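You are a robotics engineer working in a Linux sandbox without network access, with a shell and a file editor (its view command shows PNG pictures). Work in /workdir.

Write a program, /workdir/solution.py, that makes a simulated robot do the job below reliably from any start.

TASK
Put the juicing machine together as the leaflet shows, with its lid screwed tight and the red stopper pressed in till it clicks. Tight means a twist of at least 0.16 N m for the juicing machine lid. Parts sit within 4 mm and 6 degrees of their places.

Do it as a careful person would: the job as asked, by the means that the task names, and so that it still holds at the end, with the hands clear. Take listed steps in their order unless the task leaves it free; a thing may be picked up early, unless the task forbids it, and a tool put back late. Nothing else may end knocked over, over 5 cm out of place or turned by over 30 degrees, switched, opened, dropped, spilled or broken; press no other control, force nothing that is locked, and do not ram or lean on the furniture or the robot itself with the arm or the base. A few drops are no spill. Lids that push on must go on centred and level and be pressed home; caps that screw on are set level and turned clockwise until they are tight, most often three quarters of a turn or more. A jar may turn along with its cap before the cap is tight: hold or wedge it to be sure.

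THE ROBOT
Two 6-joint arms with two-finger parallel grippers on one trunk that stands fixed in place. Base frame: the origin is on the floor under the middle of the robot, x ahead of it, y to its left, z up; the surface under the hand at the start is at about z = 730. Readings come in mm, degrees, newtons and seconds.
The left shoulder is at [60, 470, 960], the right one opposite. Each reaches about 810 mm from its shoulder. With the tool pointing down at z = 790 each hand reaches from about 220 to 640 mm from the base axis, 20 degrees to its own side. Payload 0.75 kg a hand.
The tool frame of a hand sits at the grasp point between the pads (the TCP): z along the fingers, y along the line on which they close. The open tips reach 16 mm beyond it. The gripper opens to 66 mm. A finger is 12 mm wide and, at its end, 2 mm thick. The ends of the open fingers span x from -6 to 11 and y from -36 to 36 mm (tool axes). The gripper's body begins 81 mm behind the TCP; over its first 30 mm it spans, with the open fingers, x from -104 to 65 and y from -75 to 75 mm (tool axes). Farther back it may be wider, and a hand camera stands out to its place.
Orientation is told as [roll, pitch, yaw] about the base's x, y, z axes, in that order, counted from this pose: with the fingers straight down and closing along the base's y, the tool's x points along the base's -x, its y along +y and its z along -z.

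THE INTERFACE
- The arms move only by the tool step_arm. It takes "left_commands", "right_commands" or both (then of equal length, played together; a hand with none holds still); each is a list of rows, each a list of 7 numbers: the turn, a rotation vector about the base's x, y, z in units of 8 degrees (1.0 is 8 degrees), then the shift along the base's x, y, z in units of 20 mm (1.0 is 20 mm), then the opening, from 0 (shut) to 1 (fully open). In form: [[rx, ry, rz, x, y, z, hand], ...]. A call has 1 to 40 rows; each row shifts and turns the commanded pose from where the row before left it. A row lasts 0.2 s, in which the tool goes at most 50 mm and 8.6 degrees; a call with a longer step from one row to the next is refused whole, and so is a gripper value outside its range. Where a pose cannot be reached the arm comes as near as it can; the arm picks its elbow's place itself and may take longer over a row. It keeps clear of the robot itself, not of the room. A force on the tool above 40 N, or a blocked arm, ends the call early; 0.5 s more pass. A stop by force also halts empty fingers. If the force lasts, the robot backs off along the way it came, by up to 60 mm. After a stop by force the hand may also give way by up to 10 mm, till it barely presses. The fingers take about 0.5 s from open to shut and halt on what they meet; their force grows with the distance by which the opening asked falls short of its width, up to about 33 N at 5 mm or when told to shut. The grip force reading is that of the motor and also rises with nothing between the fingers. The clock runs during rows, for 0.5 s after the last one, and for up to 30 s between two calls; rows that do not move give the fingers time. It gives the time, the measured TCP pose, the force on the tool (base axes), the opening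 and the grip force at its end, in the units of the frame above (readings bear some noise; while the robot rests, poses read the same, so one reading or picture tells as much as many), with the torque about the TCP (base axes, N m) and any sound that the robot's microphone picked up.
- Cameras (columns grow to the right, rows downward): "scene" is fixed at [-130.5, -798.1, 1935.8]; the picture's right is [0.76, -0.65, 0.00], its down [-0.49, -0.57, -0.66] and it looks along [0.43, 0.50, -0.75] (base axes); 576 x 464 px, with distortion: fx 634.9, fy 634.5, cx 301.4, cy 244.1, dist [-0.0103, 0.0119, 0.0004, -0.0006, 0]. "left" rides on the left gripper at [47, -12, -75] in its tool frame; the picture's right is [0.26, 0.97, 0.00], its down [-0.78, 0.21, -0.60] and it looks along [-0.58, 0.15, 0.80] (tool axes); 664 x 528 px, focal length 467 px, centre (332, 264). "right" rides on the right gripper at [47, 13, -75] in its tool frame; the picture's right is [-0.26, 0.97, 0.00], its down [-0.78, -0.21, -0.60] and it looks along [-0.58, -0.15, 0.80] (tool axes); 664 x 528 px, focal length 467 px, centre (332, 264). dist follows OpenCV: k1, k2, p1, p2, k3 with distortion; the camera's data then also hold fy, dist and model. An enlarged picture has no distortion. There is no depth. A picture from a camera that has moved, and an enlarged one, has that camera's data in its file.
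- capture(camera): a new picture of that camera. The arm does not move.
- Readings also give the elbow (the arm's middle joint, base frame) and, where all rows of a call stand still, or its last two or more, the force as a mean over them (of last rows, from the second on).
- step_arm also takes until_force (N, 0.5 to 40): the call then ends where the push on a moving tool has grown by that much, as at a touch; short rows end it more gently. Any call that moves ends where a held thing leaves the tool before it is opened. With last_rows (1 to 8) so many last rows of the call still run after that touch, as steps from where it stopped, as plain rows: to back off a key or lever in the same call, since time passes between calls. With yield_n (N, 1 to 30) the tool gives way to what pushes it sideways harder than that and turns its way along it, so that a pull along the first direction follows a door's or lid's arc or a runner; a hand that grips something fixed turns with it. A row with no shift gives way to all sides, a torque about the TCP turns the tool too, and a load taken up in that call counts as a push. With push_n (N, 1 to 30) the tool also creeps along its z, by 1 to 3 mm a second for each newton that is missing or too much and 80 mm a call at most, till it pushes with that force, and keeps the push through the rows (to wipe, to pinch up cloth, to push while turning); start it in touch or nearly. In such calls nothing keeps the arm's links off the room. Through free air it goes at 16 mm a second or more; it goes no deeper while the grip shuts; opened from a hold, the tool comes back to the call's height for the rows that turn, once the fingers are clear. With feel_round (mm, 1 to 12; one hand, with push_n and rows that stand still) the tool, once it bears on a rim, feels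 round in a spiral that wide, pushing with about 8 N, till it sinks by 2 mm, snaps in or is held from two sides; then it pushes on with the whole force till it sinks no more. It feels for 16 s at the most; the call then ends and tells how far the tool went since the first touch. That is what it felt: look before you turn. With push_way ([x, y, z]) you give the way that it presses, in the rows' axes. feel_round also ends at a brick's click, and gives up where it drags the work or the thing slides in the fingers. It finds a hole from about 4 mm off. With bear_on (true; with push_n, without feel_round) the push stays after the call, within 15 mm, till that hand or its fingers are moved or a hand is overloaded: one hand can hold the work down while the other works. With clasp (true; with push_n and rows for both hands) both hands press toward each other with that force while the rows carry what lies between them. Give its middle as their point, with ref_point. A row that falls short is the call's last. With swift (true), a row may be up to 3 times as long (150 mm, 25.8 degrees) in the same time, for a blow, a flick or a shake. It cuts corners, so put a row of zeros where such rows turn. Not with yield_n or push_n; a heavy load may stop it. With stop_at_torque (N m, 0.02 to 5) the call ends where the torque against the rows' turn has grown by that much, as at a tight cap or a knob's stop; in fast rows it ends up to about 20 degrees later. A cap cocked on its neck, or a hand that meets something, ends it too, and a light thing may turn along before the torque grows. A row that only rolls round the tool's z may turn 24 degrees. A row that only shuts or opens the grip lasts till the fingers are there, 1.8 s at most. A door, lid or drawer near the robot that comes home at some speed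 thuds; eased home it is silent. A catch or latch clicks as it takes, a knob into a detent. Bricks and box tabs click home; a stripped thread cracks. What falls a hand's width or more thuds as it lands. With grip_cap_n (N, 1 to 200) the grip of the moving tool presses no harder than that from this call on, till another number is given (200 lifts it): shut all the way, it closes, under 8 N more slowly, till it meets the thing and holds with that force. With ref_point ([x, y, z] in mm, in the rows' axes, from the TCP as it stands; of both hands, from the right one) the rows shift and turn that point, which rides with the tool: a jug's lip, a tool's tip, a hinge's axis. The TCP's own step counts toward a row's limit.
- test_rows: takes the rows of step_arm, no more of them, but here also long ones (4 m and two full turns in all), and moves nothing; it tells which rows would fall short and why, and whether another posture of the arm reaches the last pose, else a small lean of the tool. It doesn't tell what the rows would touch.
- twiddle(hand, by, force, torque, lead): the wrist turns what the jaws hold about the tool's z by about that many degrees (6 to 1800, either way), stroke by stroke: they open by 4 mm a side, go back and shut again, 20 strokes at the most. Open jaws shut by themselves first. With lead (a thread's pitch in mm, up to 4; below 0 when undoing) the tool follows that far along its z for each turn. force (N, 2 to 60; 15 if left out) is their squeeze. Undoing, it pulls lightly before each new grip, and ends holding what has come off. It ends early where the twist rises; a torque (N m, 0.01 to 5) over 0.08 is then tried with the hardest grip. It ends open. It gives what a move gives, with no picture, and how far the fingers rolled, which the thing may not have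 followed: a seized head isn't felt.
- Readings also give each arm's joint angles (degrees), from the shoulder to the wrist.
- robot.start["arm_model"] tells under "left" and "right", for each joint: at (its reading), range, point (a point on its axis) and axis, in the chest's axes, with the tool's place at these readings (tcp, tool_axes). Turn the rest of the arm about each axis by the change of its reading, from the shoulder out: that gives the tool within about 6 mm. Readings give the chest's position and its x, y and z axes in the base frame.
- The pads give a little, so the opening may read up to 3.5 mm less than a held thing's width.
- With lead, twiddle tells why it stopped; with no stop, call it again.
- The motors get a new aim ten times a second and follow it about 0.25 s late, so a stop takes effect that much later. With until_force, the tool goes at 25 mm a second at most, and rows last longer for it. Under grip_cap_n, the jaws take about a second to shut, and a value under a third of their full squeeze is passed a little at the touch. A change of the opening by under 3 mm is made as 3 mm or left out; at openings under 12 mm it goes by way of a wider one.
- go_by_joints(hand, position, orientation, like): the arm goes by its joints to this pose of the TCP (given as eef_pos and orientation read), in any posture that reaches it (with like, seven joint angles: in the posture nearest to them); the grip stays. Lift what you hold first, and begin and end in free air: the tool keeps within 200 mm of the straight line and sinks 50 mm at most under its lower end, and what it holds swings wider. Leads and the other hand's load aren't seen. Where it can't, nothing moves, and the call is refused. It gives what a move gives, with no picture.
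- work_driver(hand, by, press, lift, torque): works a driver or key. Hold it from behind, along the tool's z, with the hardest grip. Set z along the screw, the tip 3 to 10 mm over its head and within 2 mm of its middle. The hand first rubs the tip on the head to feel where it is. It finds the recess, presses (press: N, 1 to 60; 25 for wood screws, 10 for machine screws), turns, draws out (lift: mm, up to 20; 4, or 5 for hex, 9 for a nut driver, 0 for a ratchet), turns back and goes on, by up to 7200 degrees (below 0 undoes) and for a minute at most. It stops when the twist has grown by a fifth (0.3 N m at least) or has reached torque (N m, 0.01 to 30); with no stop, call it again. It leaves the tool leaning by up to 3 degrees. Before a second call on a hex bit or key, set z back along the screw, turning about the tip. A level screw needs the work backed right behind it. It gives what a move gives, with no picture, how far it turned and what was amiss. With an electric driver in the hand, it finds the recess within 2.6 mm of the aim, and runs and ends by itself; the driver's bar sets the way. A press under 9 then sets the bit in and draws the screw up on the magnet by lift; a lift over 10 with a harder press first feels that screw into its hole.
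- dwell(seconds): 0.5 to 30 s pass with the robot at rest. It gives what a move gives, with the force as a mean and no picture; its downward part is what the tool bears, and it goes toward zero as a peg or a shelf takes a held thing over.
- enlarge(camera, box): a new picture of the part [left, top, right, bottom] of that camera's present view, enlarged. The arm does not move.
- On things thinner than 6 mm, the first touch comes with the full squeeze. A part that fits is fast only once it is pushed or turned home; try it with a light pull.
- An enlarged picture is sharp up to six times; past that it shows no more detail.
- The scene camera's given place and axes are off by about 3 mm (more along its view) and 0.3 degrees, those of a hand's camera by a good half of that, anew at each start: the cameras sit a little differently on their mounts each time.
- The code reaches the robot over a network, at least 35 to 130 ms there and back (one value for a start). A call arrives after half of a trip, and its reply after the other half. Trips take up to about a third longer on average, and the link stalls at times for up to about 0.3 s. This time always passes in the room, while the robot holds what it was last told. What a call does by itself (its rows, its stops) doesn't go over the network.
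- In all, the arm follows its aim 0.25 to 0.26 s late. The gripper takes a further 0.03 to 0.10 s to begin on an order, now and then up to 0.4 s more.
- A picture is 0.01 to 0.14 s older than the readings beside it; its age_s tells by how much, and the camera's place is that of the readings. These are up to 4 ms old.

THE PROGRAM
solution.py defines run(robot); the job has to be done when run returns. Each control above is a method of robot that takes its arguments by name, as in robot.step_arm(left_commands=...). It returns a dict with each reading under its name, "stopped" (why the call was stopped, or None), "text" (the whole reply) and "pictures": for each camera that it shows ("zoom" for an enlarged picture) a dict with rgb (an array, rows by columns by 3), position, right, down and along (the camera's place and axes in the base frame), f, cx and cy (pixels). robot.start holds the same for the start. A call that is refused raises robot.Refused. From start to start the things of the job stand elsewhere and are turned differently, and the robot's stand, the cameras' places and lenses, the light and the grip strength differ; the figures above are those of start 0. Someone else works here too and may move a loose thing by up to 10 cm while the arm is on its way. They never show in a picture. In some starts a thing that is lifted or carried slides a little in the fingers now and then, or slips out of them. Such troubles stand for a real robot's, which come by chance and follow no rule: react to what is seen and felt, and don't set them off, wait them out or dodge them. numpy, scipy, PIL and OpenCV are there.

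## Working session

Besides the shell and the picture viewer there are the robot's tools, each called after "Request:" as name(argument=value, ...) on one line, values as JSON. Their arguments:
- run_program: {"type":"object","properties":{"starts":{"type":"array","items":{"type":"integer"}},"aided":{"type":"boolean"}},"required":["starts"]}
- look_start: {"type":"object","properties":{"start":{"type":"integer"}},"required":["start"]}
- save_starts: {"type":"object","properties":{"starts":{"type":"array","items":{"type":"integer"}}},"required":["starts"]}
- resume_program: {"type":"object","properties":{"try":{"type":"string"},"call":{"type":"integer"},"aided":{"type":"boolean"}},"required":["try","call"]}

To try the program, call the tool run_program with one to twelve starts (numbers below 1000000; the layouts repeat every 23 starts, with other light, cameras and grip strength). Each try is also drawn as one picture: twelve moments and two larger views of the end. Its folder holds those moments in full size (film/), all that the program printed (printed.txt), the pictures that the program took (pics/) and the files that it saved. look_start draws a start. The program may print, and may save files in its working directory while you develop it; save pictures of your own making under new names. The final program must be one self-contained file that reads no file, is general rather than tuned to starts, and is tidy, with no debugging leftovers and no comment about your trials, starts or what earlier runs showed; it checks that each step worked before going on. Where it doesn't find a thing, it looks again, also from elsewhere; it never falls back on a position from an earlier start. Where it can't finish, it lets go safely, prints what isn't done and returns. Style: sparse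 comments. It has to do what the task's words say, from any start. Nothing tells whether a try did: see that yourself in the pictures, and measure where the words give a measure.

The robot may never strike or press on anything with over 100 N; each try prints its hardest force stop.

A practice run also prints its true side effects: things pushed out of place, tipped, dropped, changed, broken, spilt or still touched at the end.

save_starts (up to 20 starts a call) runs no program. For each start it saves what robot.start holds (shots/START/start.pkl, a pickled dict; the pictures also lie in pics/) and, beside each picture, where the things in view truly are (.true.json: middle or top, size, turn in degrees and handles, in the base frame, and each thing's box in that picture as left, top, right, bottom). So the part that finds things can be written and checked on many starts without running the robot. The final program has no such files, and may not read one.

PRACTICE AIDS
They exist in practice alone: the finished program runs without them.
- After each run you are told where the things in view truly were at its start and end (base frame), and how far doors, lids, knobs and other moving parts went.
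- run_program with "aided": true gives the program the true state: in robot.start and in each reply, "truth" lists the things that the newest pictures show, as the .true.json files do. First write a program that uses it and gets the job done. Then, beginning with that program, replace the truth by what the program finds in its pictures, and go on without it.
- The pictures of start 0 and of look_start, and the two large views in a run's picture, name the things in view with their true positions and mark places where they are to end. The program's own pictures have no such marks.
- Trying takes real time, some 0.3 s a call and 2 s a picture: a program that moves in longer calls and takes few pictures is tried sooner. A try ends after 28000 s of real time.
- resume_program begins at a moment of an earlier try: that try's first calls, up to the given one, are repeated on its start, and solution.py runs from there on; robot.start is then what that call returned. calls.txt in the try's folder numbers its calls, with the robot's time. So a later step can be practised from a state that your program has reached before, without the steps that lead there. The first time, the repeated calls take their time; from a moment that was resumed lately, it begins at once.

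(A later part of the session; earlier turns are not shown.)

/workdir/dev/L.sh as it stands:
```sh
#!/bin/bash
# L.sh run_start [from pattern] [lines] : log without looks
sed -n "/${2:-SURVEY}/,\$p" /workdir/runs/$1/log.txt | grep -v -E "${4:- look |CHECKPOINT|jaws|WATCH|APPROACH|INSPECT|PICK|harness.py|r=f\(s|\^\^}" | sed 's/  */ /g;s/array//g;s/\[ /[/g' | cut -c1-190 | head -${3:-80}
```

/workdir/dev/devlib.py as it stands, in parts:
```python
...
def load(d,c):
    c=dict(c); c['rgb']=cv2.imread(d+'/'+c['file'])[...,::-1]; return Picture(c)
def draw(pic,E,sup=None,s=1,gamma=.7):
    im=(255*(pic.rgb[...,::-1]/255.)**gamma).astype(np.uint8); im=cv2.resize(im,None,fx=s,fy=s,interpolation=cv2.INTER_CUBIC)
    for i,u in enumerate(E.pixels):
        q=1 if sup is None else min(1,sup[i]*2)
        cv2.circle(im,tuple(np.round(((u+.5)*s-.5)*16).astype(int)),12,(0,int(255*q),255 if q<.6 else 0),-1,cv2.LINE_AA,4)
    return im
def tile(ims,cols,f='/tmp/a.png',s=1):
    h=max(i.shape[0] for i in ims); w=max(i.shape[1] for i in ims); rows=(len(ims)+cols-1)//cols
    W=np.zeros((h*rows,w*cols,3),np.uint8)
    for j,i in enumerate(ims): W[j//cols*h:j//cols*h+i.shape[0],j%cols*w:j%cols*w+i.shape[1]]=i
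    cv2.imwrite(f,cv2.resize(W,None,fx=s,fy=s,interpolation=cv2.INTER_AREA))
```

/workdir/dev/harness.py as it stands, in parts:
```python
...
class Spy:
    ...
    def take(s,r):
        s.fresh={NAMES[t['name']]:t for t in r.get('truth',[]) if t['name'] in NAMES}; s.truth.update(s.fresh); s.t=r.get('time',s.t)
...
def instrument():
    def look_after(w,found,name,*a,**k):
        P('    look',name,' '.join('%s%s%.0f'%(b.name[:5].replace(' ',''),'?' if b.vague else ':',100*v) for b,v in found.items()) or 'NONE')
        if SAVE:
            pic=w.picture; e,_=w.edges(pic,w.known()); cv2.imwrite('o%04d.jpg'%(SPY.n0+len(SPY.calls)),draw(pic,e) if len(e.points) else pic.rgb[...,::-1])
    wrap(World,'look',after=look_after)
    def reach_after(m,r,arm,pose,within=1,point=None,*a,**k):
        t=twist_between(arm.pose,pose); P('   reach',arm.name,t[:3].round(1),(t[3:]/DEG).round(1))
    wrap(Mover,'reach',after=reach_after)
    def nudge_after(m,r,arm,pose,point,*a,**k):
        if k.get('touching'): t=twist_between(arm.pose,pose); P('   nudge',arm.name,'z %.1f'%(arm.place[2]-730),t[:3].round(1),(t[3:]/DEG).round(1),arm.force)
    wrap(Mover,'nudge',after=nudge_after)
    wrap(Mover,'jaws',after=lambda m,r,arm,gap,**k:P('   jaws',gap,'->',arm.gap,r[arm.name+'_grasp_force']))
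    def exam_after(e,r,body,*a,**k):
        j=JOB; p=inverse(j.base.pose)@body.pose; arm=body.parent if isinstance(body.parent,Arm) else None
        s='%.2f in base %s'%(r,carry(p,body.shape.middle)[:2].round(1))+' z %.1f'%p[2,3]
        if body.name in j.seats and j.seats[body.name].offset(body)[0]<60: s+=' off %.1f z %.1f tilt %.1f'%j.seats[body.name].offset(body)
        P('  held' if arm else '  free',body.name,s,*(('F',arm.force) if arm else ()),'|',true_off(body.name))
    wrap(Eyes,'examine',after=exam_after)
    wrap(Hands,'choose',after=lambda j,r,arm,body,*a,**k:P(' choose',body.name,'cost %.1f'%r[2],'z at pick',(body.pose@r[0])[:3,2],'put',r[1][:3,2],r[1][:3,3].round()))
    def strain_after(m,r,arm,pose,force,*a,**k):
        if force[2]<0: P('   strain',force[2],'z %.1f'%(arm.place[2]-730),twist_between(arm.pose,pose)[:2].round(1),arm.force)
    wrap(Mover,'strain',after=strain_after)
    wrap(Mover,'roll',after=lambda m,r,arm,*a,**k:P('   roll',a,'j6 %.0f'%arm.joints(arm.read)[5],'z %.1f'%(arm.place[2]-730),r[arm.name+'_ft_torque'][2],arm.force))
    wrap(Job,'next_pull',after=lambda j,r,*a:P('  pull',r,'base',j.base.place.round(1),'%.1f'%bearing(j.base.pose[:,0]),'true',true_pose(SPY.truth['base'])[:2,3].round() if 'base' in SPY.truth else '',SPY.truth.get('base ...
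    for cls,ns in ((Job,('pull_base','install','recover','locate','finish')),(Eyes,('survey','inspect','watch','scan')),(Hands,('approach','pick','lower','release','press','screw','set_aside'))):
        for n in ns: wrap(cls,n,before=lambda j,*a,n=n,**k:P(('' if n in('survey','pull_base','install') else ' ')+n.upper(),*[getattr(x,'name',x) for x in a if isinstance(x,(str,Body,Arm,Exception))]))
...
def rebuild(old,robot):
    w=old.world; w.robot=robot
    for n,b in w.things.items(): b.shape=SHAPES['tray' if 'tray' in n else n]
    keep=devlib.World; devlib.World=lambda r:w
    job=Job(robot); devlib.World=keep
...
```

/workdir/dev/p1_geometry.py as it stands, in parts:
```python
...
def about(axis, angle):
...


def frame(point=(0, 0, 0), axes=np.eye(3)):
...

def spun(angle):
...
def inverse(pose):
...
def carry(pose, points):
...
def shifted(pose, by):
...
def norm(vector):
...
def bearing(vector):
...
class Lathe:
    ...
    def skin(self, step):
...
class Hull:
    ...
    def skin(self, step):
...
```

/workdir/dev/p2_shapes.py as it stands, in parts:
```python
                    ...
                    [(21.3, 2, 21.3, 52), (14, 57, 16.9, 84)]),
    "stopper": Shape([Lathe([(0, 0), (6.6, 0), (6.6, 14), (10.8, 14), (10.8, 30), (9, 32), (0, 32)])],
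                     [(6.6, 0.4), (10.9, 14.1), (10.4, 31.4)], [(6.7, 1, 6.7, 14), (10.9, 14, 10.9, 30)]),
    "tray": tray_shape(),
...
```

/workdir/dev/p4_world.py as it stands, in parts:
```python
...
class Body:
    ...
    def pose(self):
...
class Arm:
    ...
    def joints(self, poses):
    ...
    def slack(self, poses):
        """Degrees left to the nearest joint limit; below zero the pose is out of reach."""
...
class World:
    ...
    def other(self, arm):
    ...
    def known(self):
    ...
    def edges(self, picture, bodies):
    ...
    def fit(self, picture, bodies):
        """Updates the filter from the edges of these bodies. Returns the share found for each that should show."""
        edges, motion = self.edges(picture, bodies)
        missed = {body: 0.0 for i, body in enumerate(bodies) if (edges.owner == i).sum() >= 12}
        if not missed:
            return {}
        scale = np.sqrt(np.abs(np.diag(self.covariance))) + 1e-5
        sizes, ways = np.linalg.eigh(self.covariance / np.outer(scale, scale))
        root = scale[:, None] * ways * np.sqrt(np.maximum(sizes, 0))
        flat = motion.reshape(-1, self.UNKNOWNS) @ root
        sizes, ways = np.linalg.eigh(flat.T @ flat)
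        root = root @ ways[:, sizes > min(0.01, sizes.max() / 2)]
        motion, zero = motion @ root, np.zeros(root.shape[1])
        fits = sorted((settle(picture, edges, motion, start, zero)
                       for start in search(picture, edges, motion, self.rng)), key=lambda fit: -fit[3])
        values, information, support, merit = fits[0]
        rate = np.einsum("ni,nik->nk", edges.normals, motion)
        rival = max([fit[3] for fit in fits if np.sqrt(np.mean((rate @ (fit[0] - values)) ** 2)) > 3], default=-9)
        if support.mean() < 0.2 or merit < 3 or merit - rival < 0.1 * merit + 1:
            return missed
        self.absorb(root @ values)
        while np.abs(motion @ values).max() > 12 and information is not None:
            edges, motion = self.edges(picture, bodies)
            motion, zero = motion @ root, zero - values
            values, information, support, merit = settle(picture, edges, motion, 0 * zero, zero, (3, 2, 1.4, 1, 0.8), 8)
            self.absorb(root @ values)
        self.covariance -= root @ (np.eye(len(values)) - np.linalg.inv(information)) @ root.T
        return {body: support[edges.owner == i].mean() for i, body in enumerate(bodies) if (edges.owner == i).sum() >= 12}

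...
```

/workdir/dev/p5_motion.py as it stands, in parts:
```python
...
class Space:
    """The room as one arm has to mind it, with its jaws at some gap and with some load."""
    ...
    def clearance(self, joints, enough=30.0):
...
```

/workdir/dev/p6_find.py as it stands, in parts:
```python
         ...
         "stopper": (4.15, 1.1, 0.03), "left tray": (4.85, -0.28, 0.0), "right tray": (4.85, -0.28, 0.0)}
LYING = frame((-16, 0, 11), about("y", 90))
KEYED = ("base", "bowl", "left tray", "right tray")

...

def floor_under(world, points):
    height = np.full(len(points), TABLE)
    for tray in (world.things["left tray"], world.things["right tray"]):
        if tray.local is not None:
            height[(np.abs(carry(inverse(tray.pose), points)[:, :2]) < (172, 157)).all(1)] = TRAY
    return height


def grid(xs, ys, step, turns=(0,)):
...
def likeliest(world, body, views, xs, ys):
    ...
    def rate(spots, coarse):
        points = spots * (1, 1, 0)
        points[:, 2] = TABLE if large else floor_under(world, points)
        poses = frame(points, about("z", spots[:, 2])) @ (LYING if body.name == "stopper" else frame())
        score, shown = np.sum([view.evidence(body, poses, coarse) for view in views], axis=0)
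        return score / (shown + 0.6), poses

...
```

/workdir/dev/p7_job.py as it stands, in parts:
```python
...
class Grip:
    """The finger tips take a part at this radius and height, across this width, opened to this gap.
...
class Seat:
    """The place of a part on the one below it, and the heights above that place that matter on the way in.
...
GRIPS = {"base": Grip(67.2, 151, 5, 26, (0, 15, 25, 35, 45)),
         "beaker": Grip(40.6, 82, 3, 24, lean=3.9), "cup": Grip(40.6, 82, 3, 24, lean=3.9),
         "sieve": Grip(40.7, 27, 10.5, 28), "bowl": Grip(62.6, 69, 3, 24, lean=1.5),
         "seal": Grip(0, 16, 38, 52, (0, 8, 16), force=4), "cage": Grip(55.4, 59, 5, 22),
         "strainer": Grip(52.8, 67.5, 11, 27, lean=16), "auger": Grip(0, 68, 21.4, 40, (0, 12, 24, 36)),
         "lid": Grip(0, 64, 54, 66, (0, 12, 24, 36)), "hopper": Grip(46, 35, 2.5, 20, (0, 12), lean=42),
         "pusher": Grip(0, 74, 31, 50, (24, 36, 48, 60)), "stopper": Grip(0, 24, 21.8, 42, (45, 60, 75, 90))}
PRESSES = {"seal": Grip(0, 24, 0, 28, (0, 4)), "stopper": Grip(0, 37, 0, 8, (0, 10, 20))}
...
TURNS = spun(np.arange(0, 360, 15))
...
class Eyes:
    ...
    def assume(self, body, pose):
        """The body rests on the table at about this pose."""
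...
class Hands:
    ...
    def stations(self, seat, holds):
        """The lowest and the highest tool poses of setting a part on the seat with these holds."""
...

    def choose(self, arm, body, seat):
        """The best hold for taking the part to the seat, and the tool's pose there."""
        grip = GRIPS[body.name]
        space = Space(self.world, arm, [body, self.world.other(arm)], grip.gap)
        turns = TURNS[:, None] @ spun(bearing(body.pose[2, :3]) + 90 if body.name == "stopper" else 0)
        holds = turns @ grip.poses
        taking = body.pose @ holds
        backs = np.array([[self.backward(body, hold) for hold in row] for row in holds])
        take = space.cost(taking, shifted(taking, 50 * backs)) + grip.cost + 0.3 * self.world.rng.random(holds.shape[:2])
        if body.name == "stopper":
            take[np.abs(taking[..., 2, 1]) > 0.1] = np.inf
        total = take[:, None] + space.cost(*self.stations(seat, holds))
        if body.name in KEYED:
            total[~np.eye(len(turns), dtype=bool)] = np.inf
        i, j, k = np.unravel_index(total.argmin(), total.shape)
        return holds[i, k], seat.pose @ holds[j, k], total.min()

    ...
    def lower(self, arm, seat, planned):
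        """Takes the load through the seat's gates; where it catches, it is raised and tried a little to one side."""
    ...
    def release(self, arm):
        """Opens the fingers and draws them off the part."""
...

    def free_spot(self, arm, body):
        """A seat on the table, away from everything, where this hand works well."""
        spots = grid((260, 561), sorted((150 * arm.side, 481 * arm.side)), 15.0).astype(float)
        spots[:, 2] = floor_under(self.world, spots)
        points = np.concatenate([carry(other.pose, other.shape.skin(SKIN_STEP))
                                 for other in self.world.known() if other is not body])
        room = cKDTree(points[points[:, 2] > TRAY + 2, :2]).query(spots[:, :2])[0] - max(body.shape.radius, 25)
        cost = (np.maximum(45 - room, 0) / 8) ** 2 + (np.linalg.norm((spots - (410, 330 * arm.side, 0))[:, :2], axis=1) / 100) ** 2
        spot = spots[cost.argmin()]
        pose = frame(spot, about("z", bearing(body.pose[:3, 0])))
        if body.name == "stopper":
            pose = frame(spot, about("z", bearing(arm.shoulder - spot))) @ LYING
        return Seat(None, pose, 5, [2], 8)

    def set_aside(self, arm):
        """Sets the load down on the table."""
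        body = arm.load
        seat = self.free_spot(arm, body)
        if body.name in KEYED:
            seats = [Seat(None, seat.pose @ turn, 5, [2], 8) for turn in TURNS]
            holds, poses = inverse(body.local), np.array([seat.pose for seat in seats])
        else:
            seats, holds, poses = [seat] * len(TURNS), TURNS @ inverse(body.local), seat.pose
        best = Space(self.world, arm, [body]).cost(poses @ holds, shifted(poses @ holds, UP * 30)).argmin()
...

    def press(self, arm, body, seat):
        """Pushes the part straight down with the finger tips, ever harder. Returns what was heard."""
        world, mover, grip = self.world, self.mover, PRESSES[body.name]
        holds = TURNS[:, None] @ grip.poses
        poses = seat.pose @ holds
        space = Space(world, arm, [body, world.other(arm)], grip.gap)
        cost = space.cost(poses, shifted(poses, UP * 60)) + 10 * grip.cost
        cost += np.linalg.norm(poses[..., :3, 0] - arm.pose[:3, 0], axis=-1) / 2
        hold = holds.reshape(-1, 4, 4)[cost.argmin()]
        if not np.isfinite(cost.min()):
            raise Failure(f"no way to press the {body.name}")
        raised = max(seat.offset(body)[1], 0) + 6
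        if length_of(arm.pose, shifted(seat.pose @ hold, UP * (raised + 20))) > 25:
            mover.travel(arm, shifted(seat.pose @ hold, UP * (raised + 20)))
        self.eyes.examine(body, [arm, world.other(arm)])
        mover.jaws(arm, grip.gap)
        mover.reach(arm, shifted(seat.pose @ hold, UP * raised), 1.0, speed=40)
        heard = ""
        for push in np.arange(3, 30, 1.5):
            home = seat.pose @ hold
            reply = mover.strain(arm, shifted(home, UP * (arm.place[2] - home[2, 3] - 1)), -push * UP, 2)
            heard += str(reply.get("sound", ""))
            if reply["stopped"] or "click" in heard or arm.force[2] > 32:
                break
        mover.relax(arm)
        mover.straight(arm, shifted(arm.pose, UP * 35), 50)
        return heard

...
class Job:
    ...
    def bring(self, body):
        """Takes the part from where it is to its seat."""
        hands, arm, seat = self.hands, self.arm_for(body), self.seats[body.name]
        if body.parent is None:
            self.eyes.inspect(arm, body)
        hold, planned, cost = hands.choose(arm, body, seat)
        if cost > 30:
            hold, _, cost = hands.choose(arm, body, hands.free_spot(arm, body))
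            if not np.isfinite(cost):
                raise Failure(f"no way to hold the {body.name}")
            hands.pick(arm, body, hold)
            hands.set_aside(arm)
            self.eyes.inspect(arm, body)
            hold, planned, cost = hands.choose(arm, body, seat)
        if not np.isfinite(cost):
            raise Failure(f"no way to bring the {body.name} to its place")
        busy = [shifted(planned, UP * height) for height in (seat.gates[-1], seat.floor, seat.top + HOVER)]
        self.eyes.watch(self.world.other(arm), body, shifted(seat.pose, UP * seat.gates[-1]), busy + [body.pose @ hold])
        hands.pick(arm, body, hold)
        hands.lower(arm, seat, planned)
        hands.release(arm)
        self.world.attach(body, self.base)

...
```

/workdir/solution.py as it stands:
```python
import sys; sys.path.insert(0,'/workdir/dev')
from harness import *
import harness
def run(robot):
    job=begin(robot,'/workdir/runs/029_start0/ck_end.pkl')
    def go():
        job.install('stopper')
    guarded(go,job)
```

```bash
cd /workdir && cat > dev/d1.py <<'EOF'
import sys; sys.path.insert(0,'/workdir/dev')
from harness import *
n,old=pickle.load(open('/workdir/runs/033_start0/ck_end.pkl','rb')); job=rebuild(old,None)
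w=job.world; body=w.things['stopper']; arm=w.arms['right']; H=job.hands
print(body.pose.round(2)); seat=job.seats['stopper']; print(seat.pose.round(1))
grip=GRIPS['stopper']; space=Space(w,arm,[body,w.other(arm)],grip.gap)
turns = TURNS[:, None] @ spun(bearing(body.pose[2, :3]) + 90)
holds=turns@grip.poses; taking=body.pose@holds
ok=np.abs(taking[...,2,1])<0.1
for p in taking[ok]:
    print(p[:3,3].round(),p[:3,2].round(2),p[:3,0].round(2),arm.slack(p).round(),space.clearance(arm.joints(p),30).round(1))
EOF
python3 dev/d1.py; tail -20 runs/033_start0/log.txt; ls runs/033_start0
```

```text
[[   0.04   -0.86   -0.51  268.92]
 [  -0.07   -0.51    0.86 -347.19]
 [  -1.      0.     -0.08  741.3 ]
 [   0.      0.      0.      1.  ]]
[[  1.    0.   -0.  273.3]
 [ -0.    1.    0.  -99.5]
 [  0.   -0.    1.  880.7]
 [  0.    0.    0.    1. ]]
[ 257. -327.  729.] [-0.04  0.06  1.  ] [ 0.51 -0.86  0.08] -53.0 [-220.4]
[ 256. -325.  729.] [ 0.1  -0.16  0.98] [ 0.5  -0.84 -0.18] -47.0 [-216.7]
[ 254. -323.  730.] [ 0.22 -0.37  0.9 ] [ 0.46 -0.77 -0.43] -33.0 [-201.4]
[ 253. -321.  731.] [ 0.33 -0.56  0.76] [ 0.39 -0.65 -0.65] -27.0 [-175.2]
[ 252. -319.  747.] [ 0.39 -0.65 -0.65] [-0.33  0.56 -0.76] 6.0 [-35.7]
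[ 253. -321.  749.] [ 0.29 -0.48 -0.83] [-0.42  0.71 -0.56] 14.0 [-26.8]
[ 255. -324.  750.] [ 0.17 -0.28 -0.94] [-0.48  0.81 -0.33] 14.0 [-14.9]
[ 256. -326.  750.] [ 0.04 -0.06 -1.  ] [-0.51  0.86 -0.08] 4.0 [-3.6]
[ 256. -326.  750.] [ 0.04 -0.06 -1.  ] [ 0.51 -0.86  0.08] 4.0 [0.3]
[ 255. -324.  750.] [ 0.17 -0.28 -0.94] [ 0.48 -0.81  0.33] 14.0 [-18.4]
[ 253. -321.  749.] [ 0.29 -0.48 -0.83] [ 0.42 -0.71  0.56] 28.0 [-35.6]
[ 252. -319.  747.] [ 0.39 -0.65 -0.65] [ 0.33 -0.56  0.76] 31.0 [-44.]
[ 253. -321.  731.] [ 0.33 -0.56  0.76] [-0.39  0.65  0.65] -27.0 [-186.1]
[ 254. -323.  730.] [ 0.22 -0.37  0.9 ] [-0.46  0.77  0.43] -33.0 [-207.4]
[ 256. -325.  729.] [ 0.1  -0.16  0.98] [-0.5   0.84  0.18] -47.0 [-216.7]
[ 257. -327.  729.] [-0.04  0.06  1.  ] [-0.51  0.86 -0.08] -53.0 [-220.4]
[ 256. -326.  750.] [ 0.04 -0.06 -1.  ] [ 0.51 -0.86  0.08] 4.0 [0.3]
[ 255. -324.  750.] [ 0.17 -0.28 -0.94] [ 0.48 -0.81  0.33] 14.0 [-18.4]
[ 253. -321.  749.] [ 0.29 -0.48 -0.83] [ 0.42 -0.71  0.56] 28.0 [-35.6]
[ 252. -319.  747.] [ 0.39 -0.65 -0.65] [ 0.33 -0.56  0.76] 31.0 [-44.]
[ 253. -321.  731.] [ 0.33 -0.56  0.76] [-0.39  0.65  0.65] -27.0 [-186.1]
[ 254. -323.  730.] [ 0.22 -0.37  0.9 ] [-0.46  0.77  0.43] -33.0 [-207.4]
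[ 256. -325.  729.] [ 0.1  -0.16  0.98] [-0.5   0.84  0.18] -47.0 [-216.7]
[ 257. -327.  729.] [-0.04  0.06  1.  ] [-0.51  0.86 -0.08] -53.0 [-220.4]
[ 257. -327.  729.] [-0.04  0.06  1.  ] [ 0.51 -0.86  0.08] -53.0 [-220.4]
[ 256. -325.  729.] [ 0.1  -0.16  0.98] [ 0.5  -0.84 -0.18] -47.0 [-216.7]
[ 254. -323.  730.] [ 0.22 -0.37  0.9 ] [ 0.46 -0.77 -0.43] -33.0 [-201.4]
[ 253. -321.  731.] [ 0.33 -0.56  0.76] [ 0.39 -0.65 -0.65] -27.0 [-175.2]
[ 252. -319.  747.] [ 0.39 -0.65 -0.65] [-0.33  0.56 -0.76] 6.0 [-35.7]
[ 253. -321.  749.] [ 0.29 -0.48 -0.83] [-0.42  0.71 -0.56] 14.0 [-26.8]
[ 255. -324.  750.] [ 0.17 -0.28 -0.94] [-0.48  0.81 -0.33] 14.0 [-14.9]
[ 256. -326.  750.] [ 0.04 -0.06 -1.  ] [-0.51  0.86 -0.08] 4.0 [-3.6]
 742 #646 INSTALL stopper
 742 #646  INSPECT right stopper
 746 #648     look right base:0 right:0 stopp:41
 746 #649     look right base:31 right:62 stopp:47
 746 #649  choose stopper cost inf z at pick [-0.04  0.06  1.  ] put [-1.    0.04 -0.  ] [ 284. -100.  905.]
 746 #649  choose stopper cost inf z at pick [-0.04  0.06  1.  ] put [ 0. -0.  1.] [ 403. -334.  735.]
 746 #649 EXC Failure no way to hold the stopper bring:457 < install:489 < go:7
 746 #649 CHECKPOINT end
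 746 #649 cpu 2
calls.pkl
calls.txt
ck_end.pkl
film
film.png
log.txt
o0648.jpg
o0649.jpg
pics
printed.txt
solution.py
```

```bash
cd /workdir && python3 - <<'EOF'
import re
p='dev/p7_job.py'; s=open(p).read()
s=s.replace('Grip(0, 24, 21.8, 42, (45, 60, 75, 90))','Grip(0, 24, 21.8, 42, (45, 60, 75, 90, 105, 120))')
s=s.replace('''    def choose(self, arm, body, seat):
        """The best hold for taking the part to the seat, and the tool's pose there."""''','''    def choose(self, arm, body, seat=None):
        """The best hold for taking the part, the tool's pose with it on the seat, and how awkward they are."""''')
s=s.replace('''        total = take[:, None] + space.cost(*self.stations(seat, holds))
''','''        if seat is None:
            return holds.reshape(-1, 4, 4)[take.argmin()], None, take.min()
        total = take[:, None] + space.cost(*self.stations(seat, holds))
''')
a=s.index('    def free_spot'); b=s.index('    def press')
s=s[:a]+'''    def free_spot(self, arm, body):
        """A point on the table, away from everything, where this hand works well."""
        spots = grid((260, 561), sorted((150 * arm.side, 481 * arm.side)), 15.0).astype(float)
        spots[:, 2] = floor_under(self.world, spots)
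        points = np.concatenate([carry(other.pose, other.shape.skin(SKIN_STEP))
                                 for other in self.world.known() if other is not body])
        room = cKDTree(points[points[:, 2] > TRAY + 2, :2]).query(spots[:, :2])[0] - max(body.shape.radius, 30)
        away = np.linalg.norm(spots[:, :2] - (410, 330 * arm.side), axis=1)
        return spots[((np.maximum(45 - room, 0) / 8) ** 2 + (away / 100) ** 2).argmin()]

    def set_aside(self, arm):
        """Sets the load down on the table, turned so that it is easy to take again."""
        body, angles = arm.load, np.arange(-180, 180, 15)
        spot = self.free_spot(arm, body)
        poses = frame(spot, about("z", bearing(arm.shoulder - spot) + angles)) @ resting(body)
        tools = poses @ inverse(body.local)
        cost = Space(self.world, arm, [body]).cost(tools, shifted(tools, UP * 30))
        best = (cost + (angles / 30) ** 2 * (body.name == "stopper")).argmin()
        self.lower(arm, Seat(None, poses[best], 5, [2], 8), tools[best])
        self.release(arm)
        self.eyes.assume(body, poses[best])

'''+s[b:]
s=s.replace("hands.choose(arm, body, hands.free_spot(arm, body))","hands.choose(arm, body)")
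open(p,'w').write(s)
p='dev/p6_find.py'; s=open(p).read()
s=s.replace('''LYING = frame((-16, 0, 11), about("y", 90))
''','')
s=s.replace('''def floor_under(''','''def resting(body):
    """The body's pose over the point on which it rests; only the stopper lies on its side."""
    return frame((-16, 0, 11), about("y", 90)) if body.name == "stopper" else frame()


def floor_under(''')
s=s.replace('@ (LYING if body.name == "stopper" else frame())','@ resting(body)')
open(p,'w').write(s)
p='dev/harness.py'; s=open(p).read()
s=s.replace("'put',r[1][:3,2],r[1][:3,3].round()))","*(('put',r[1][:3,2],r[1][:3,3].round()) if r[1] is not None else ())))")
open(p,'w').write(s)
EOF
cat > dev/d1.py <<'EOF'
import sys; sys.path.insert(0,'/workdir/dev')
from harness import *
n,old=pickle.load(open('/workdir/runs/033_start0/ck_end.pkl','rb')); job=rebuild(old,None)
w=job.world; body=w.things['stopper']; arm=w.arms['right']; H=job.hands
seat=job.seats['stopper']
print(H.choose(arm,body,seat)[2]); h,_,c=H.choose(arm,body); print(c,body.pose@h)
grip=GRIPS['stopper']; space=Space(w,arm,[body,w.other(arm)],grip.gap)
holds=TURNS[:,None]@grip.poses
c=space.cost(*H.stations(seat,holds)); print(np.where(np.isfinite(c),c,-1).round().astype(int)[:,:12])
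spot=H.free_spot(arm,body); print(spot)
for a in range(-180,180,30):
    body.local=frame(spot,about('z',bearing(arm.shoulder-spot)+a))@resting(body)
    h,p,c=H.choose(arm,body,seat); print(a,round(c,1),(body.pose@h)[:3,2],p[:3,2])
EOF
python3 dev/d1.py
```

```text
12.403066304414885
9.326887607686816 [[  -0.46    0.86   -0.22  259.08]
 [   0.77    0.51    0.37 -330.74]
 [   0.43   -0.     -0.9   749.4 ]
 [   0.      0.      0.      1.  ]]
[[-1 -1 -1 -1 -1 -1  2  2  1  1  2 -1]
 [-1 -1 -1 -1 -1 -1  2  2  1  2  4 -1]
 [-1 -1 -1 -1 -1 -1 -1  3  1  3  7 -1]
 [-1 -1 -1  7  2  4 -1 -1 -1 -1 -1 -1]
 [-1 -1  7  2  2  2 -1 -1 -1 -1 -1 -1]
 [-1 -1  7  1  2  2 -1 -1 -1 -1 -1 -1]
 [-1 -1  7  1  1  2 -1 -1 -1 -1 -1 -1]
 [-1 -1  7  1  2  2 -1 -1 -1 -1 -1 -1]
 [-1 -1  9  1  2  2 -1 -1 -1 -1 -1 -1]
 [-1 -1 -1  3  2 -1 -1 -1 -1 -1 -1 -1]
 [-1 -1 -1 -1 -1 -1 -1 -1 -1 -1 -1 -1]
 [-1 -1 -1 -1  5 -1 -1 -1 -1 -1 -1 -1]
 [-1 -1 -1  2  2  2 -1 -1 -1 -1 -1 -1]
 [-1 10  3  2  2  2 -1 -1 -1 -1 -1 -1]
 [-1  7  4  2  3  8 -1 -1 -1 -1 -1 -1]
 [-1 -1 -1 -1 -1 -1  5  2 -1 -1 -1 -1]
 [-1 -1 -1 -1 -1 -1  2  2 -1 -1 -1 -1]
 [-1 -1 -1 -1 -1 -1  2  2 -1 -1 -1 -1]
 [-1 -1 -1 -1 -1 -1  2  1 -1 -1 -1 -1]
 [-1 -1 -1 -1 -1 -1  2  2 -1 -1 -1 -1]
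 [-1 -1 -1 -1 -1 -1  2  2 -1 -1 -1 -1]
 [-1 -1 -1 -1 -1 -1 -1  2 -1 -1 -1 -1]
 [-1 -1 -1 -1 -1 -1 -1 -1 -1 -1 -1 -1]
 [-1 -1 -1 -1 -1 -1 -1  5  1  2 -1 -1]]
[ 410. -331.  735.]
-180 6.9 [-0.24 -0.1  -0.97] [ 0.97 -0.04 -0.26]
-150 6.7 [-0.16 -0.2  -0.97] [ 0.97 -0.04 -0.26]
-120 6.8 [-0.04 -0.26 -0.97] [ 0.97 -0.04 -0.26]
-90 6.7 [ 0.18 -0.46 -0.87] [ 0.87 -0.04 -0.5 ]
-60 6.9 [ 0.2  -0.16 -0.97] [ 0.97 -0.04 -0.26]
-30 7.1 [ 0.7  -0.1  -0.71] [ 0.69  0.15 -0.71]
0 7.2 [-0.  0. -1.] [ 0.04  1.   -0.01]
30 7.2 [-0.  0. -1.] [ 0.04  1.   -0.01]
60 7.1 [ 0.07  0.49 -0.87] [ 0.87 -0.04 -0.5 ]
90 6.8 [-0.18  0.46 -0.87] [ 0.87 -0.04 -0.5 ]
120 7.0 [-0.2   0.16 -0.97] [ 0.97 -0.04 -0.26]
150 6.9 [-0.26  0.04 -0.97] [ 0.97 -0.04 -0.26]
```

Request:
resume_program(try="029_start0", call=646, aided=true)

```text
start 0: the program ran to its end; ended at 768 s after 20 calls; force stops 0; side effects: slow stopper is still touched; picture: runs/034_start0/film.png
truly, at the start (base frame, mm): juicing machine base middle [484.0, -5.0, 823.0], turned -84.0 degrees; pulp cup middle [399.0, -449.0, 782.0], turned 63.0 degrees; juice beaker middle [476.0, -228.0, 782.0], turned -90.0 degrees; froth sieve middle [392.0, -329.0, 750.0], turned -90.0 degrees; juicing bowl middle [564.0, 390.0, 777.0], turned -87.0 degrees; shaft seal middle [484.0, -332.0, 744.0], turned -49.0 degrees; wiper cage middle [601.0, -253.0, 766.0], turned -90.0 degrees; strainer basket middle [602.0, -403.0, 772.0], turned -90.0 degrees; juicing auger middle [477.0, 229.0, 775.0], turned -87.0 degrees; feed hopper middle [602.0, 236.0, 757.0], turned -87.0 degrees; food pusher middle [359.0, 240.0, 780.0], turned 98.0 degrees; juicing machine lid middle [398.0, 388.0, 775.0], turned -87.0 degrees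; spout stopper middle [255.0, -331.0, 741.0], turned -58.0 degrees; juicing machine fittings tray middle [502.0, -328.0, 734.0], turned -90.0 degrees
truly, at the end (base frame, mm): juicing machine base middle [322.0, -35.0, 823.0], turned -92.0 degrees; pulp cup middle [260.0, 40.0, 791.0], turned -99.0 degrees; juice beaker middle [255.0, -106.0, 788.0], turned 8.0 degrees; froth sieve middle [255.0, -106.0, 825.0], turned 45.0 degrees; juicing bowl middle [342.0, -36.0, 912.0], turned -90.0 degrees; feed hopper middle [360.0, -36.0, 1031.0], turned -140.0 degrees; food pusher middle [360.0, -37.0, 1022.0], turned -161.0 degrees; juicing machine lid middle [361.0, -37.0, 985.0], turned 33.0 degrees; spout stopper middle [258.0, -331.0, 770.0], turned -134.0 degrees; juicing machine fittings tray middle [502.0, -328.0, 734.0], turned -90.0 degrees
Failure lost hold or sight of the stopper
```

```bash
cd /workdir && cat runs/034_start0/log.txt | cut -c1-200; ls runs/034_start0; python3 mont.py /tmp/a.png 3 0.7 runs/034_start0/o06{56,57,61,62,64,65}.jpg
```

```text
 742 #646 INSTALL stopper
 742 #646  INSPECT right stopper
 746 #648     look right base:0 right:0 stopp:42
 746 #649     look right base:33 right:60 stopp:48
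 746 #649  choose stopper cost 11.9 z at pick [-0.1   0.16 -0.98] put [0.04 0.97 0.25] [ 273. -110.  902.]
 746 #649  WATCH left stopper
 753 #651     look left base:54 beake:37 cup:55 sieve:66 bowl:26 cage:8 strai:10 lid:73 hoppe:60 right:64
 753 #651  PICK right stopper
 753 #651  APPROACH right stopper
 757 #653     look right right:49 stopp:52
 757 #654     look scene stopp:32 right:50
 757 #654   free stopper 0.52 in base [ -93.5 -297.9] z 10.3 | true in base [ -94.1 -298.2] z [ 0. 22.] tilt 90 yaw 34
 759 #655    jaws 42 -> 42.0 0.1
 760 #656    reach right [-0.2 -0.8  0.1] [-0.2  0.1  0. ]
 760 #657     look right stopp:52 right:46
 760 #658     look scene right:38
 760 #658   free stopper 0.52 in base [ -93.5 -297.9] z 10.2 | true in base [ -94.1 -298.2] z [ 0. 22.] tilt 90 yaw 34
 764 #660    reach right [-0.2  0.  -0.2] [-0.   0.2  0.2]
 765 #661    jaws 0 -> 19.7 33.1
 767 #663     look right right:36 stopp?0
 767 #664     look scene right:40
 767 #664   held stopper 0.00 in base [ -93.  -297.8] z 39.5 F [-0.5 -0.3 -3.4] | true in base [ -91.1 -298.1] z [29. 52.] tilt 90 yaw -42
 767 #665     look right right:36 stopp?0
 767 #666     look scene right:41
 767 #666   held stopper 0.00 in base [ -93.  -297.8] z 39.6 F [-0.5 -0.3 -3.4] | true in base [ -91.1 -298.1] z [29. 52.] tilt 90 yaw -42
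 767 #666 EXC Failure lost hold or sight of the stopper check_hold:237 < pick:226 < bring:462 < install:485 < go:7
 767 #666 CHECKPOINT end
 767 #666 cpu 3
calls.pkl
calls.txt
ck_end.pkl
film
film.png
log.txt
o0648.jpg
o0649.jpg
o0651.jpg
o0653.jpg
o0654.jpg
o0657.jpg
o0658.jpg
o0663.jpg
o0664.jpg
o0665.jpg
o0666.jpg
pics
printed.txt
solution.pyTraceback (most recent call last):
  File "/workdir/mont.py", line 13, in <module>
    mont(sys.argv[4:],sys.argv[1],int(sys.argv[2]),float(sys.argv[3]))
    ~~~~^^^^^^^^^^^^^^^^^^^^^^^^^^^^^^^^^^^^^^^^^^^^^^^^^^^^^^^^^^^^^^
  File "/workdir/mont.py", line 4, in mont
    ims=[Image.open(f).convert('RGB') for f in files]
         ~~~~~~~~~~^^^
    fp = builtins.open(filename, "rb")
FileNotFoundError: [Errno 2] No such file or directory: 'runs/034_start0/o0656.jpg'
```

```bash
cd /workdir && python3 mont.py /tmp/a.png 2 0.8 runs/034_start0/o06{57,58,63,64}.jpg
```

```text
(no output)
```

View /tmp/a.png

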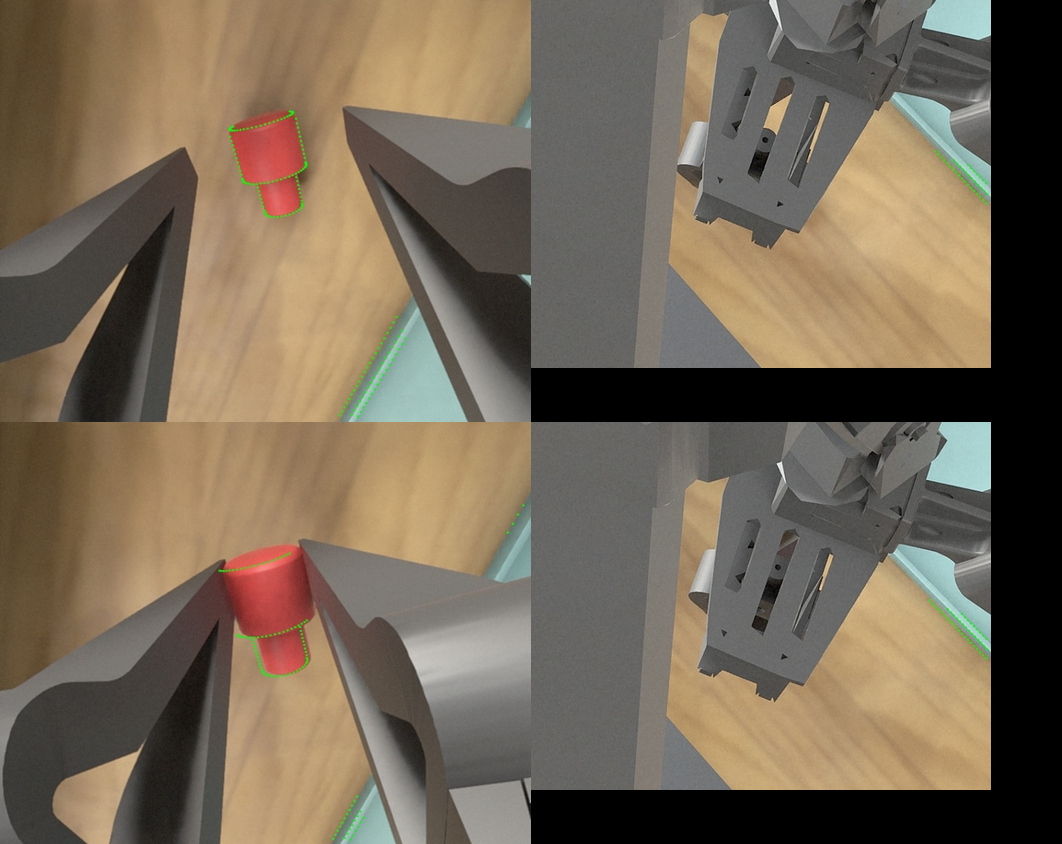

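```bash
cd /workdir && ls runs/034_start0/pics | tail -8; cat > dev/d2.py <<'EOF'
import sys; sys.path.insert(0,'/workdir/dev')
from harness import *
import devlib
run,picn,cam,name=sys.argv[1:5]
n,old=pickle.load(open('/workdir/runs/%s/ck_end.pkl'%run,'rb')); job=rebuild(old,None)
w=job.world; body=w.things[name]
f=glob.glob('/workdir/runs/%s/pics/%s_*.png'%(run,picn))[0]
c=json.load(open(f[:-4]+'.json')); c['file']=os.path.basename(f); pic=load(os.path.dirname(f),c); pic.camera=w.cameras[cam]
old_settle=devlib.settle
ims=[]
def spy(picture,edges,motion,start,prior,*a,**k):
    r=old_settle(picture,edges,motion,start,prior,*a,**k); print(len(edges.points),'sup %.2f merit %.1f'%(r[2].mean(),r[3]),r[0])
    import copy; e=copy.copy(edges); e.pixels=edges.pixels+motion@r[0]; m=e.pixels.mean(0).astype(int)
    im=draw(picture,e,r[2],2); im=cv2.copyMakeBorder(im,200,200,200,200,0); ims.append(im[2*m[1]:2*m[1]+400,2*m[0]:2*m[0]+400])
    return r
devlib.settle=spy
print(w.fit(pic,[body])); tile(ims[:8],4,s=.8)
EOF
python3 dev/d2.py 034_start0 $(ls runs/034_start0/pics | grep right | tail -1 | cut -d_ -f1) right stopper
```

```text
727_right.json
727_right.png
728_zoom.json
728_zoom.png
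729_right.json
729_right.png
730_zoom.json
730_zoom.png
79 sup 0.52 merit 14.6 [-0.16  0.08  0.08 -0.11  0.01 -0.25]
79 sup 0.61 merit 16.5 [ 0.69  0.11  0.5  -0.1  -0.14 -0.26]
79 sup 0.60 merit 16.2 [ 0.68  0.1   0.49 -0.07 -0.14 -0.25]
79 sup 0.58 merit 15.8 [ 0.62  0.11  0.5  -0.13 -0.14 -0.26]
79 sup 0.59 merit 16.1 [ 0.69  0.1   0.51 -0.07 -0.13 -0.25]
79 sup 0.60 merit 16.3 [ 0.68  0.1   0.5  -0.08 -0.14 -0.25]
79 sup 0.57 merit 15.4 [ 0.63  0.13  0.49 -0.18 -0.12 -0.27]
{<devlib.Body object at 0x7f8208353a10>: 0.0}
```

View /tmp/a.png

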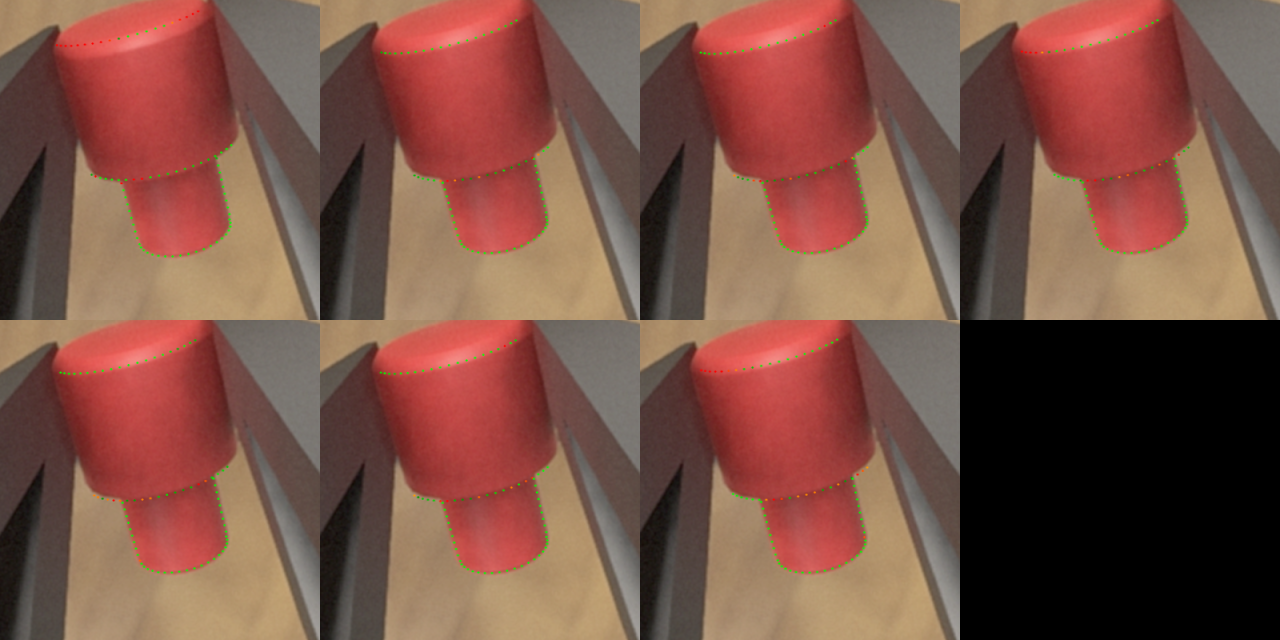

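```bash
cd /workdir && python3 - <<'EOF'
p='dev/p4_world.py'; s=open(p).read()
s=s.replace('''        rate = np.einsum("ni,nik->nk", edges.normals, motion)
        rival = max([fit[3] for fit in fits if np.sqrt(np.mean((rate @ (fit[0] - values)) ** 2)) > 3], default=-9)''','''        rate = np.einsum("ni,nik->nk", edges.normals, motion) / np.maximum(3, 1.2 * edges.scale)[:, None]
        rival = max([fit[3] for fit in fits if np.mean((rate @ (fit[0] - values)) ** 2) > 1], default=-9)''')
open(p,'w').write(s)
p='dev/p2_shapes.py'; s=open(p).read()
s=s.replace('''(10.8, 14), (10.8, 30), (9, 32), (0, 32)])],
                     [(6.6, 0.4), (10.9, 14.1), (10.4, 31.4)]''','''(10.8, 14), (10.8, 29.5), (9, 31.4), (0, 31.4)])],
                     [(6.6, 0.4), (10.9, 14.1), (10.2, 31.5)]''')
open(p,'w').write(s)
EOF
sed -i 's#029_start0/ck_end#029_start0/ck_end#' solution.py
```

```text
(no output)
```

Request:
resume_program(try="029_start0", call=646, aided=true)

```text
start 0: the program ran to its end; ended at 827 s after 71 calls; force stops 0; side effects: none; picture: runs/035_start0/film.png
truly, at the start (base frame, mm): juicing machine base middle [484.0, -5.0, 823.0], turned -84.0 degrees; pulp cup middle [399.0, -449.0, 782.0], turned 63.0 degrees; juice beaker middle [476.0, -228.0, 782.0], turned -90.0 degrees; froth sieve middle [392.0, -329.0, 750.0], turned -90.0 degrees; juicing bowl middle [564.0, 390.0, 777.0], turned -87.0 degrees; shaft seal middle [484.0, -332.0, 744.0], turned -49.0 degrees; wiper cage middle [601.0, -253.0, 766.0], turned -90.0 degrees; strainer basket middle [602.0, -403.0, 772.0], turned -90.0 degrees; juicing auger middle [477.0, 229.0, 775.0], turned -87.0 degrees; feed hopper middle [602.0, 236.0, 757.0], turned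 -87.0 degrees; food pusher middle [359.0, 240.0, 780.0], turned 98.0 degrees; juicing machine lid middle [398.0, 388.0, 775.0], turned -87.0 degrees; spout stopper middle [255.0, -331.0, 741.0], turned -58.0 degrees; juicing machine fittings tray middle [502.0, -328.0, 734.0], turned -90.0 degrees
truly, at the end (base frame, mm): juicing machine base middle [322.0, -35.0, 823.0], turned -92.0 degrees; pulp cup middle [260.0, 40.0, 791.0], turned -99.0 degrees; juice beaker middle [255.0, -106.0, 788.0], turned 8.0 degrees; froth sieve middle [255.0, -106.0, 825.0], turned 45.0 degrees; juicing bowl middle [343.0, -36.0, 912.0], turned -91.0 degrees; feed hopper middle [362.0, -37.0, 1031.0], turned -142.0 degrees; food pusher middle [363.0, -37.0, 1022.0], turned -163.0 degrees; juicing machine lid middle [362.0, -37.0, 985.0], turned 31.0 degrees; spout stopper middle [270.0, -97.0, 898.0], turned -94.0 degrees; juicing machine fittings tray middle [502.0, -328.0, 734.0], turned -90.0 degrees
Failure the stopper is not seated
```

```bash
cd /workdir && dev/L.sh 035_start0 "jaws 0" 90 " look |CHECKPOINT"; python3 - <<'EOF'
import pickle
c=pickle.load(open('/workdir/runs/035_start0/calls.pkl','rb'))
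print(set(k for x in c for k in x[2]))
EOF
```

```text
 764 #660 jaws 0 -> 19.8 33.2
 766 #663 held stopper 0.59 in base [-92.6 -298.3] z 38.9 F [-0.6 1. -2.3] | true in base [-92.1 -299.1] z [29. 52.] tilt 90 yaw -53
 766 #663 LOWER right
 772 #667 held stopper 0.62 in base [-86.6 -64.6] z 188.4 off 4.6 z 36.9 tilt 0.5 F [-2.2 -0.4 2.4] | true in base [-85.3 -63.7] z [188. 221.] tilt 2 yaw -2
 775 #669 reach right [-0.4 0.3 -0.3] [-0.9 0.3 -0.3]
 775 #672 held stopper 0.58 in base [-90.5 -65. ] z 173.5 off 0.6 z 21.9 tilt 1.0 F [-1.2 -1. 2.2] | true in base [-89.3 -64.8] z [173. 205.] tilt 1 yaw 0
 777 #673 reach right [-0.3 -0.5 0.4] [-0.1 0.2 -0.2]
 778 #674 nudge right z 188.9 [-0.7 -0.3 -0.8] [0.5 0.2 0. ] [0.5 0.5 -1.2]
 779 #675 nudge right z 185.2 [-2.1 1.2 -0.1] [-0.4 0.3 -0.1] [-1.5 -1.3 7.6]
 780 #676 nudge right z 180.1 [-1.7 1.2 2. ] [0.2 0.1 0. ] [1.3 0.4 1.1]
 781 #677 nudge right z 175.2 [-1.7 1.5 1.9] [-0. 0.2 0.3] [-0.4 -1.2 4.8]
 782 #678 nudge right z 174.7 [-1.7 1.1 -2.5] [-0.1 0.3 0.2] [-0.6 -0.7 8.8]
 783 #679 !! step_arm None ['heard: snap']
 783 #679 nudge right z 173.2 [-1.8 1.1 -4.1] [-1.3 0.7 0.3] [-2.2 -4.2 12.3]
 784 #680 nudge right z 172.7 [-1.5 1.2 -6.5] [-1.2 0.8 0.1] [-0.5 -2.3 13.5]
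 786 #684 held stopper 0.64 in base [-88.8 -65.9] z 151.8 off 2.4 z 0.2 tilt 0.9 F [0.4 2.6 4.5] | true in base [-87.2 -65.8] z [152. 184.] tilt 1 yaw -1
 786 #684 RELEASE right
 788 #685 jaws 42 -> 41.5 0.0
 790 #686 LOCATE stopper
 790 #689 free stopper 0.73 in base [-88.7 -66. ] z 152.1 off 0.3 z 0.6 tilt 1.8 | true in base [-87.2 -65.8] z [152. 184.] tilt 0 yaw -1
 790 #689 PRESS right stopper
 801 #694 free stopper 0.67 in base [-88.7 -65.9] z 152.1 off 0.2 z 0.7 tilt 2.2 | true in base [-87.2 -65.8] z [152. 184.] tilt 0 yaw -1
 803 #695 jaws 8 -> 7.0 0.2
 807 #699 reach right [-0.5 -0.2 -1. ] [0. -0.1 0.2]
 809 #700 strain -3.0 z 206.8 [-0.8 -0.6] [0.6 1.2 1.7]
 810 #701 strain -4.5 z 205.2 [-0. 0.1] [0.2 1.2 1.4]
 811 #702 strain -6.0 z 200.5 [0.1 0.7] [-0.3 -1. 1.3]
 812 #703 strain -7.5 z 200.0 [0.2 0.4] [-2.2 -2.9 13.9]
 813 #704 strain -9.0 z 199.2 [0.6 0.4] [-2.1 -3.5 14.7]
 814 #705 strain -10.5 z 199.2 [0.7 0.1] [-3.5 -4. 17.1]
 816 #706 strain -12.0 z 199.1 [0.8 0.1] [-3.3 -3.2 19.8]
 817 #707 strain -13.5 z 199.1 [0.8 -0.1] [-3.5 -4.6 22.8]
 818 #708 strain -15.0 z 199.0 [0.8 -0.5] [-3.3 -4.6 28.9]
 819 #709 strain -16.5 z 199.0 [0.8 -0.6] [-3.6 -4.3 30. ]
 820 #710 strain -18.0 z 198.9 [0.8 -0.7] [-3.8 -5.2 29.8]
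 822 #711 strain -19.5 z 198.8 [0.9 -0.7] [-2.9 -4.1 31.4]
 823 #712 strain -21.0 z 198.6 [1.1 -0.7] [-4.2 -5.2 32.5]
 826 #714 LOCATE stopper
 826 #717 free stopper 0.73 in base [-88.8 -64.6] z 151.6 off 0.6 z 0.4 tilt 3.2 | true in base [-87.3 -63.8] z [152. 184.] tilt 0 yaw -2
 826 #717 EXC Failure the stopper is not seated install:495 < go:7
 826 #717 cpu 8
{'right_mean force', 'right_force', 'right_eef_pos', "right joints allow a turn about the tool's z of", 'left_ft_torque', 'stops so far', '5.98 times; it has an f, cx and cy of its own', 'text', 'right_orientation', 'left_elbow', 'right_finger_gap', '5.97 times; it has an f, cx and cy of its own', 'right_grasp_force', 'left_grasp_force', 'chest axes', "left joints allow a turn about the tool's z of", 'right_joint angles', 'left_orientation', 'stopped', 'right_ft_torque', 'left_force', 'left_eef_pos', 'taken', 'left_mean force', 'heard', 'right_elbow', 'left_finger_gap', 'left_joint angles', 'chest position', 'time'}
```

```bash
cd /workdir; cat runs/*/log.txt | grep '!!' | sed 's/^[^!]*!!//' | sed 's/[0-9.-]\+/N/g' | cut -c1-260 | sort | uniq -c | sort -rn | head -20; python3 - <<'EOF'
import pickle
c=pickle.load(open('/workdir/runs/035_start0/calls.pkl','rb'))
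print([x[2]['heard'] for x in c if 'heard' in x[2]]); print(c[-6][2]['text'][:900])
EOF
```

```text
     54  step_arm None ['stops so far: N']
      5  step_arm stopped in row N (left hand): the arm was blocked; the commanded pose is now the measured one ['stops so far: N', 'stopped in row N (left hand): the arm was blocked; the commanded pose is now the measured one']
      4  step_arm stopped in row N (right hand): the held thing left the tool; the commanded pose is now the measured one []
      4  step_arm stopped in row N (right hand): the force on the tool passed its limit at N N (the readings are from after the stop); the commanded pose is now the measured one []
      1  step_arm stopped in row N (right hand): the torque grew by the amount asked; the commanded pose is now the measured one []
      1  step_arm stopped in row N (left hand): the force on the tool passed its limit at N N (the readings are from after the stop); the commanded pose is now the measured one []
      1  step_arm None ['heard: snap']
['snap']
time: 822.8
left_eef_pos: [198.9, -10.8, 981.4]
left_orientation: [1.3, -27.9, -56.1]
left_force: [-0.3, -1.3, -0.4]
left_ft_torque: [-0.01, 0.02, -0.01]
left_finger_gap: 65.9
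left_grasp_force: 0.0
left_joint angles: [78.4, 13.0, 0.0, 92.7, -15.1, 49.7, 29.9]
left_elbow: [84.9, 346.9, 1238.9]
right_eef_pos: [266.9, -106.5, 929.5]
right_orientation: [-1.3, 6.0, -152.6]
right_force: [-4.2, -5.2, 32.5]
right_ft_torque: [0.0, -0.02, -0.04]
right_finger_gap: 6.8
right_grasp_force: 0.1
right_joint angles: [61.4, 11.9, 0.0, 100.3, -2.6, 62.1, -145.0]
right_elbow: [117.1, -365.0, 1240.9]
right joints allow a turn about the tool's z of: [320.0, -30.0]
chest position: [-0.4, 0.0, 959.9]
chest axes: [[1.0, 0.0, 0.0004], [0.0, 1.0, 0.0], [-0.0004, 0.0, 1.0]]
stops so far: 5, the hardest at 65 N
```

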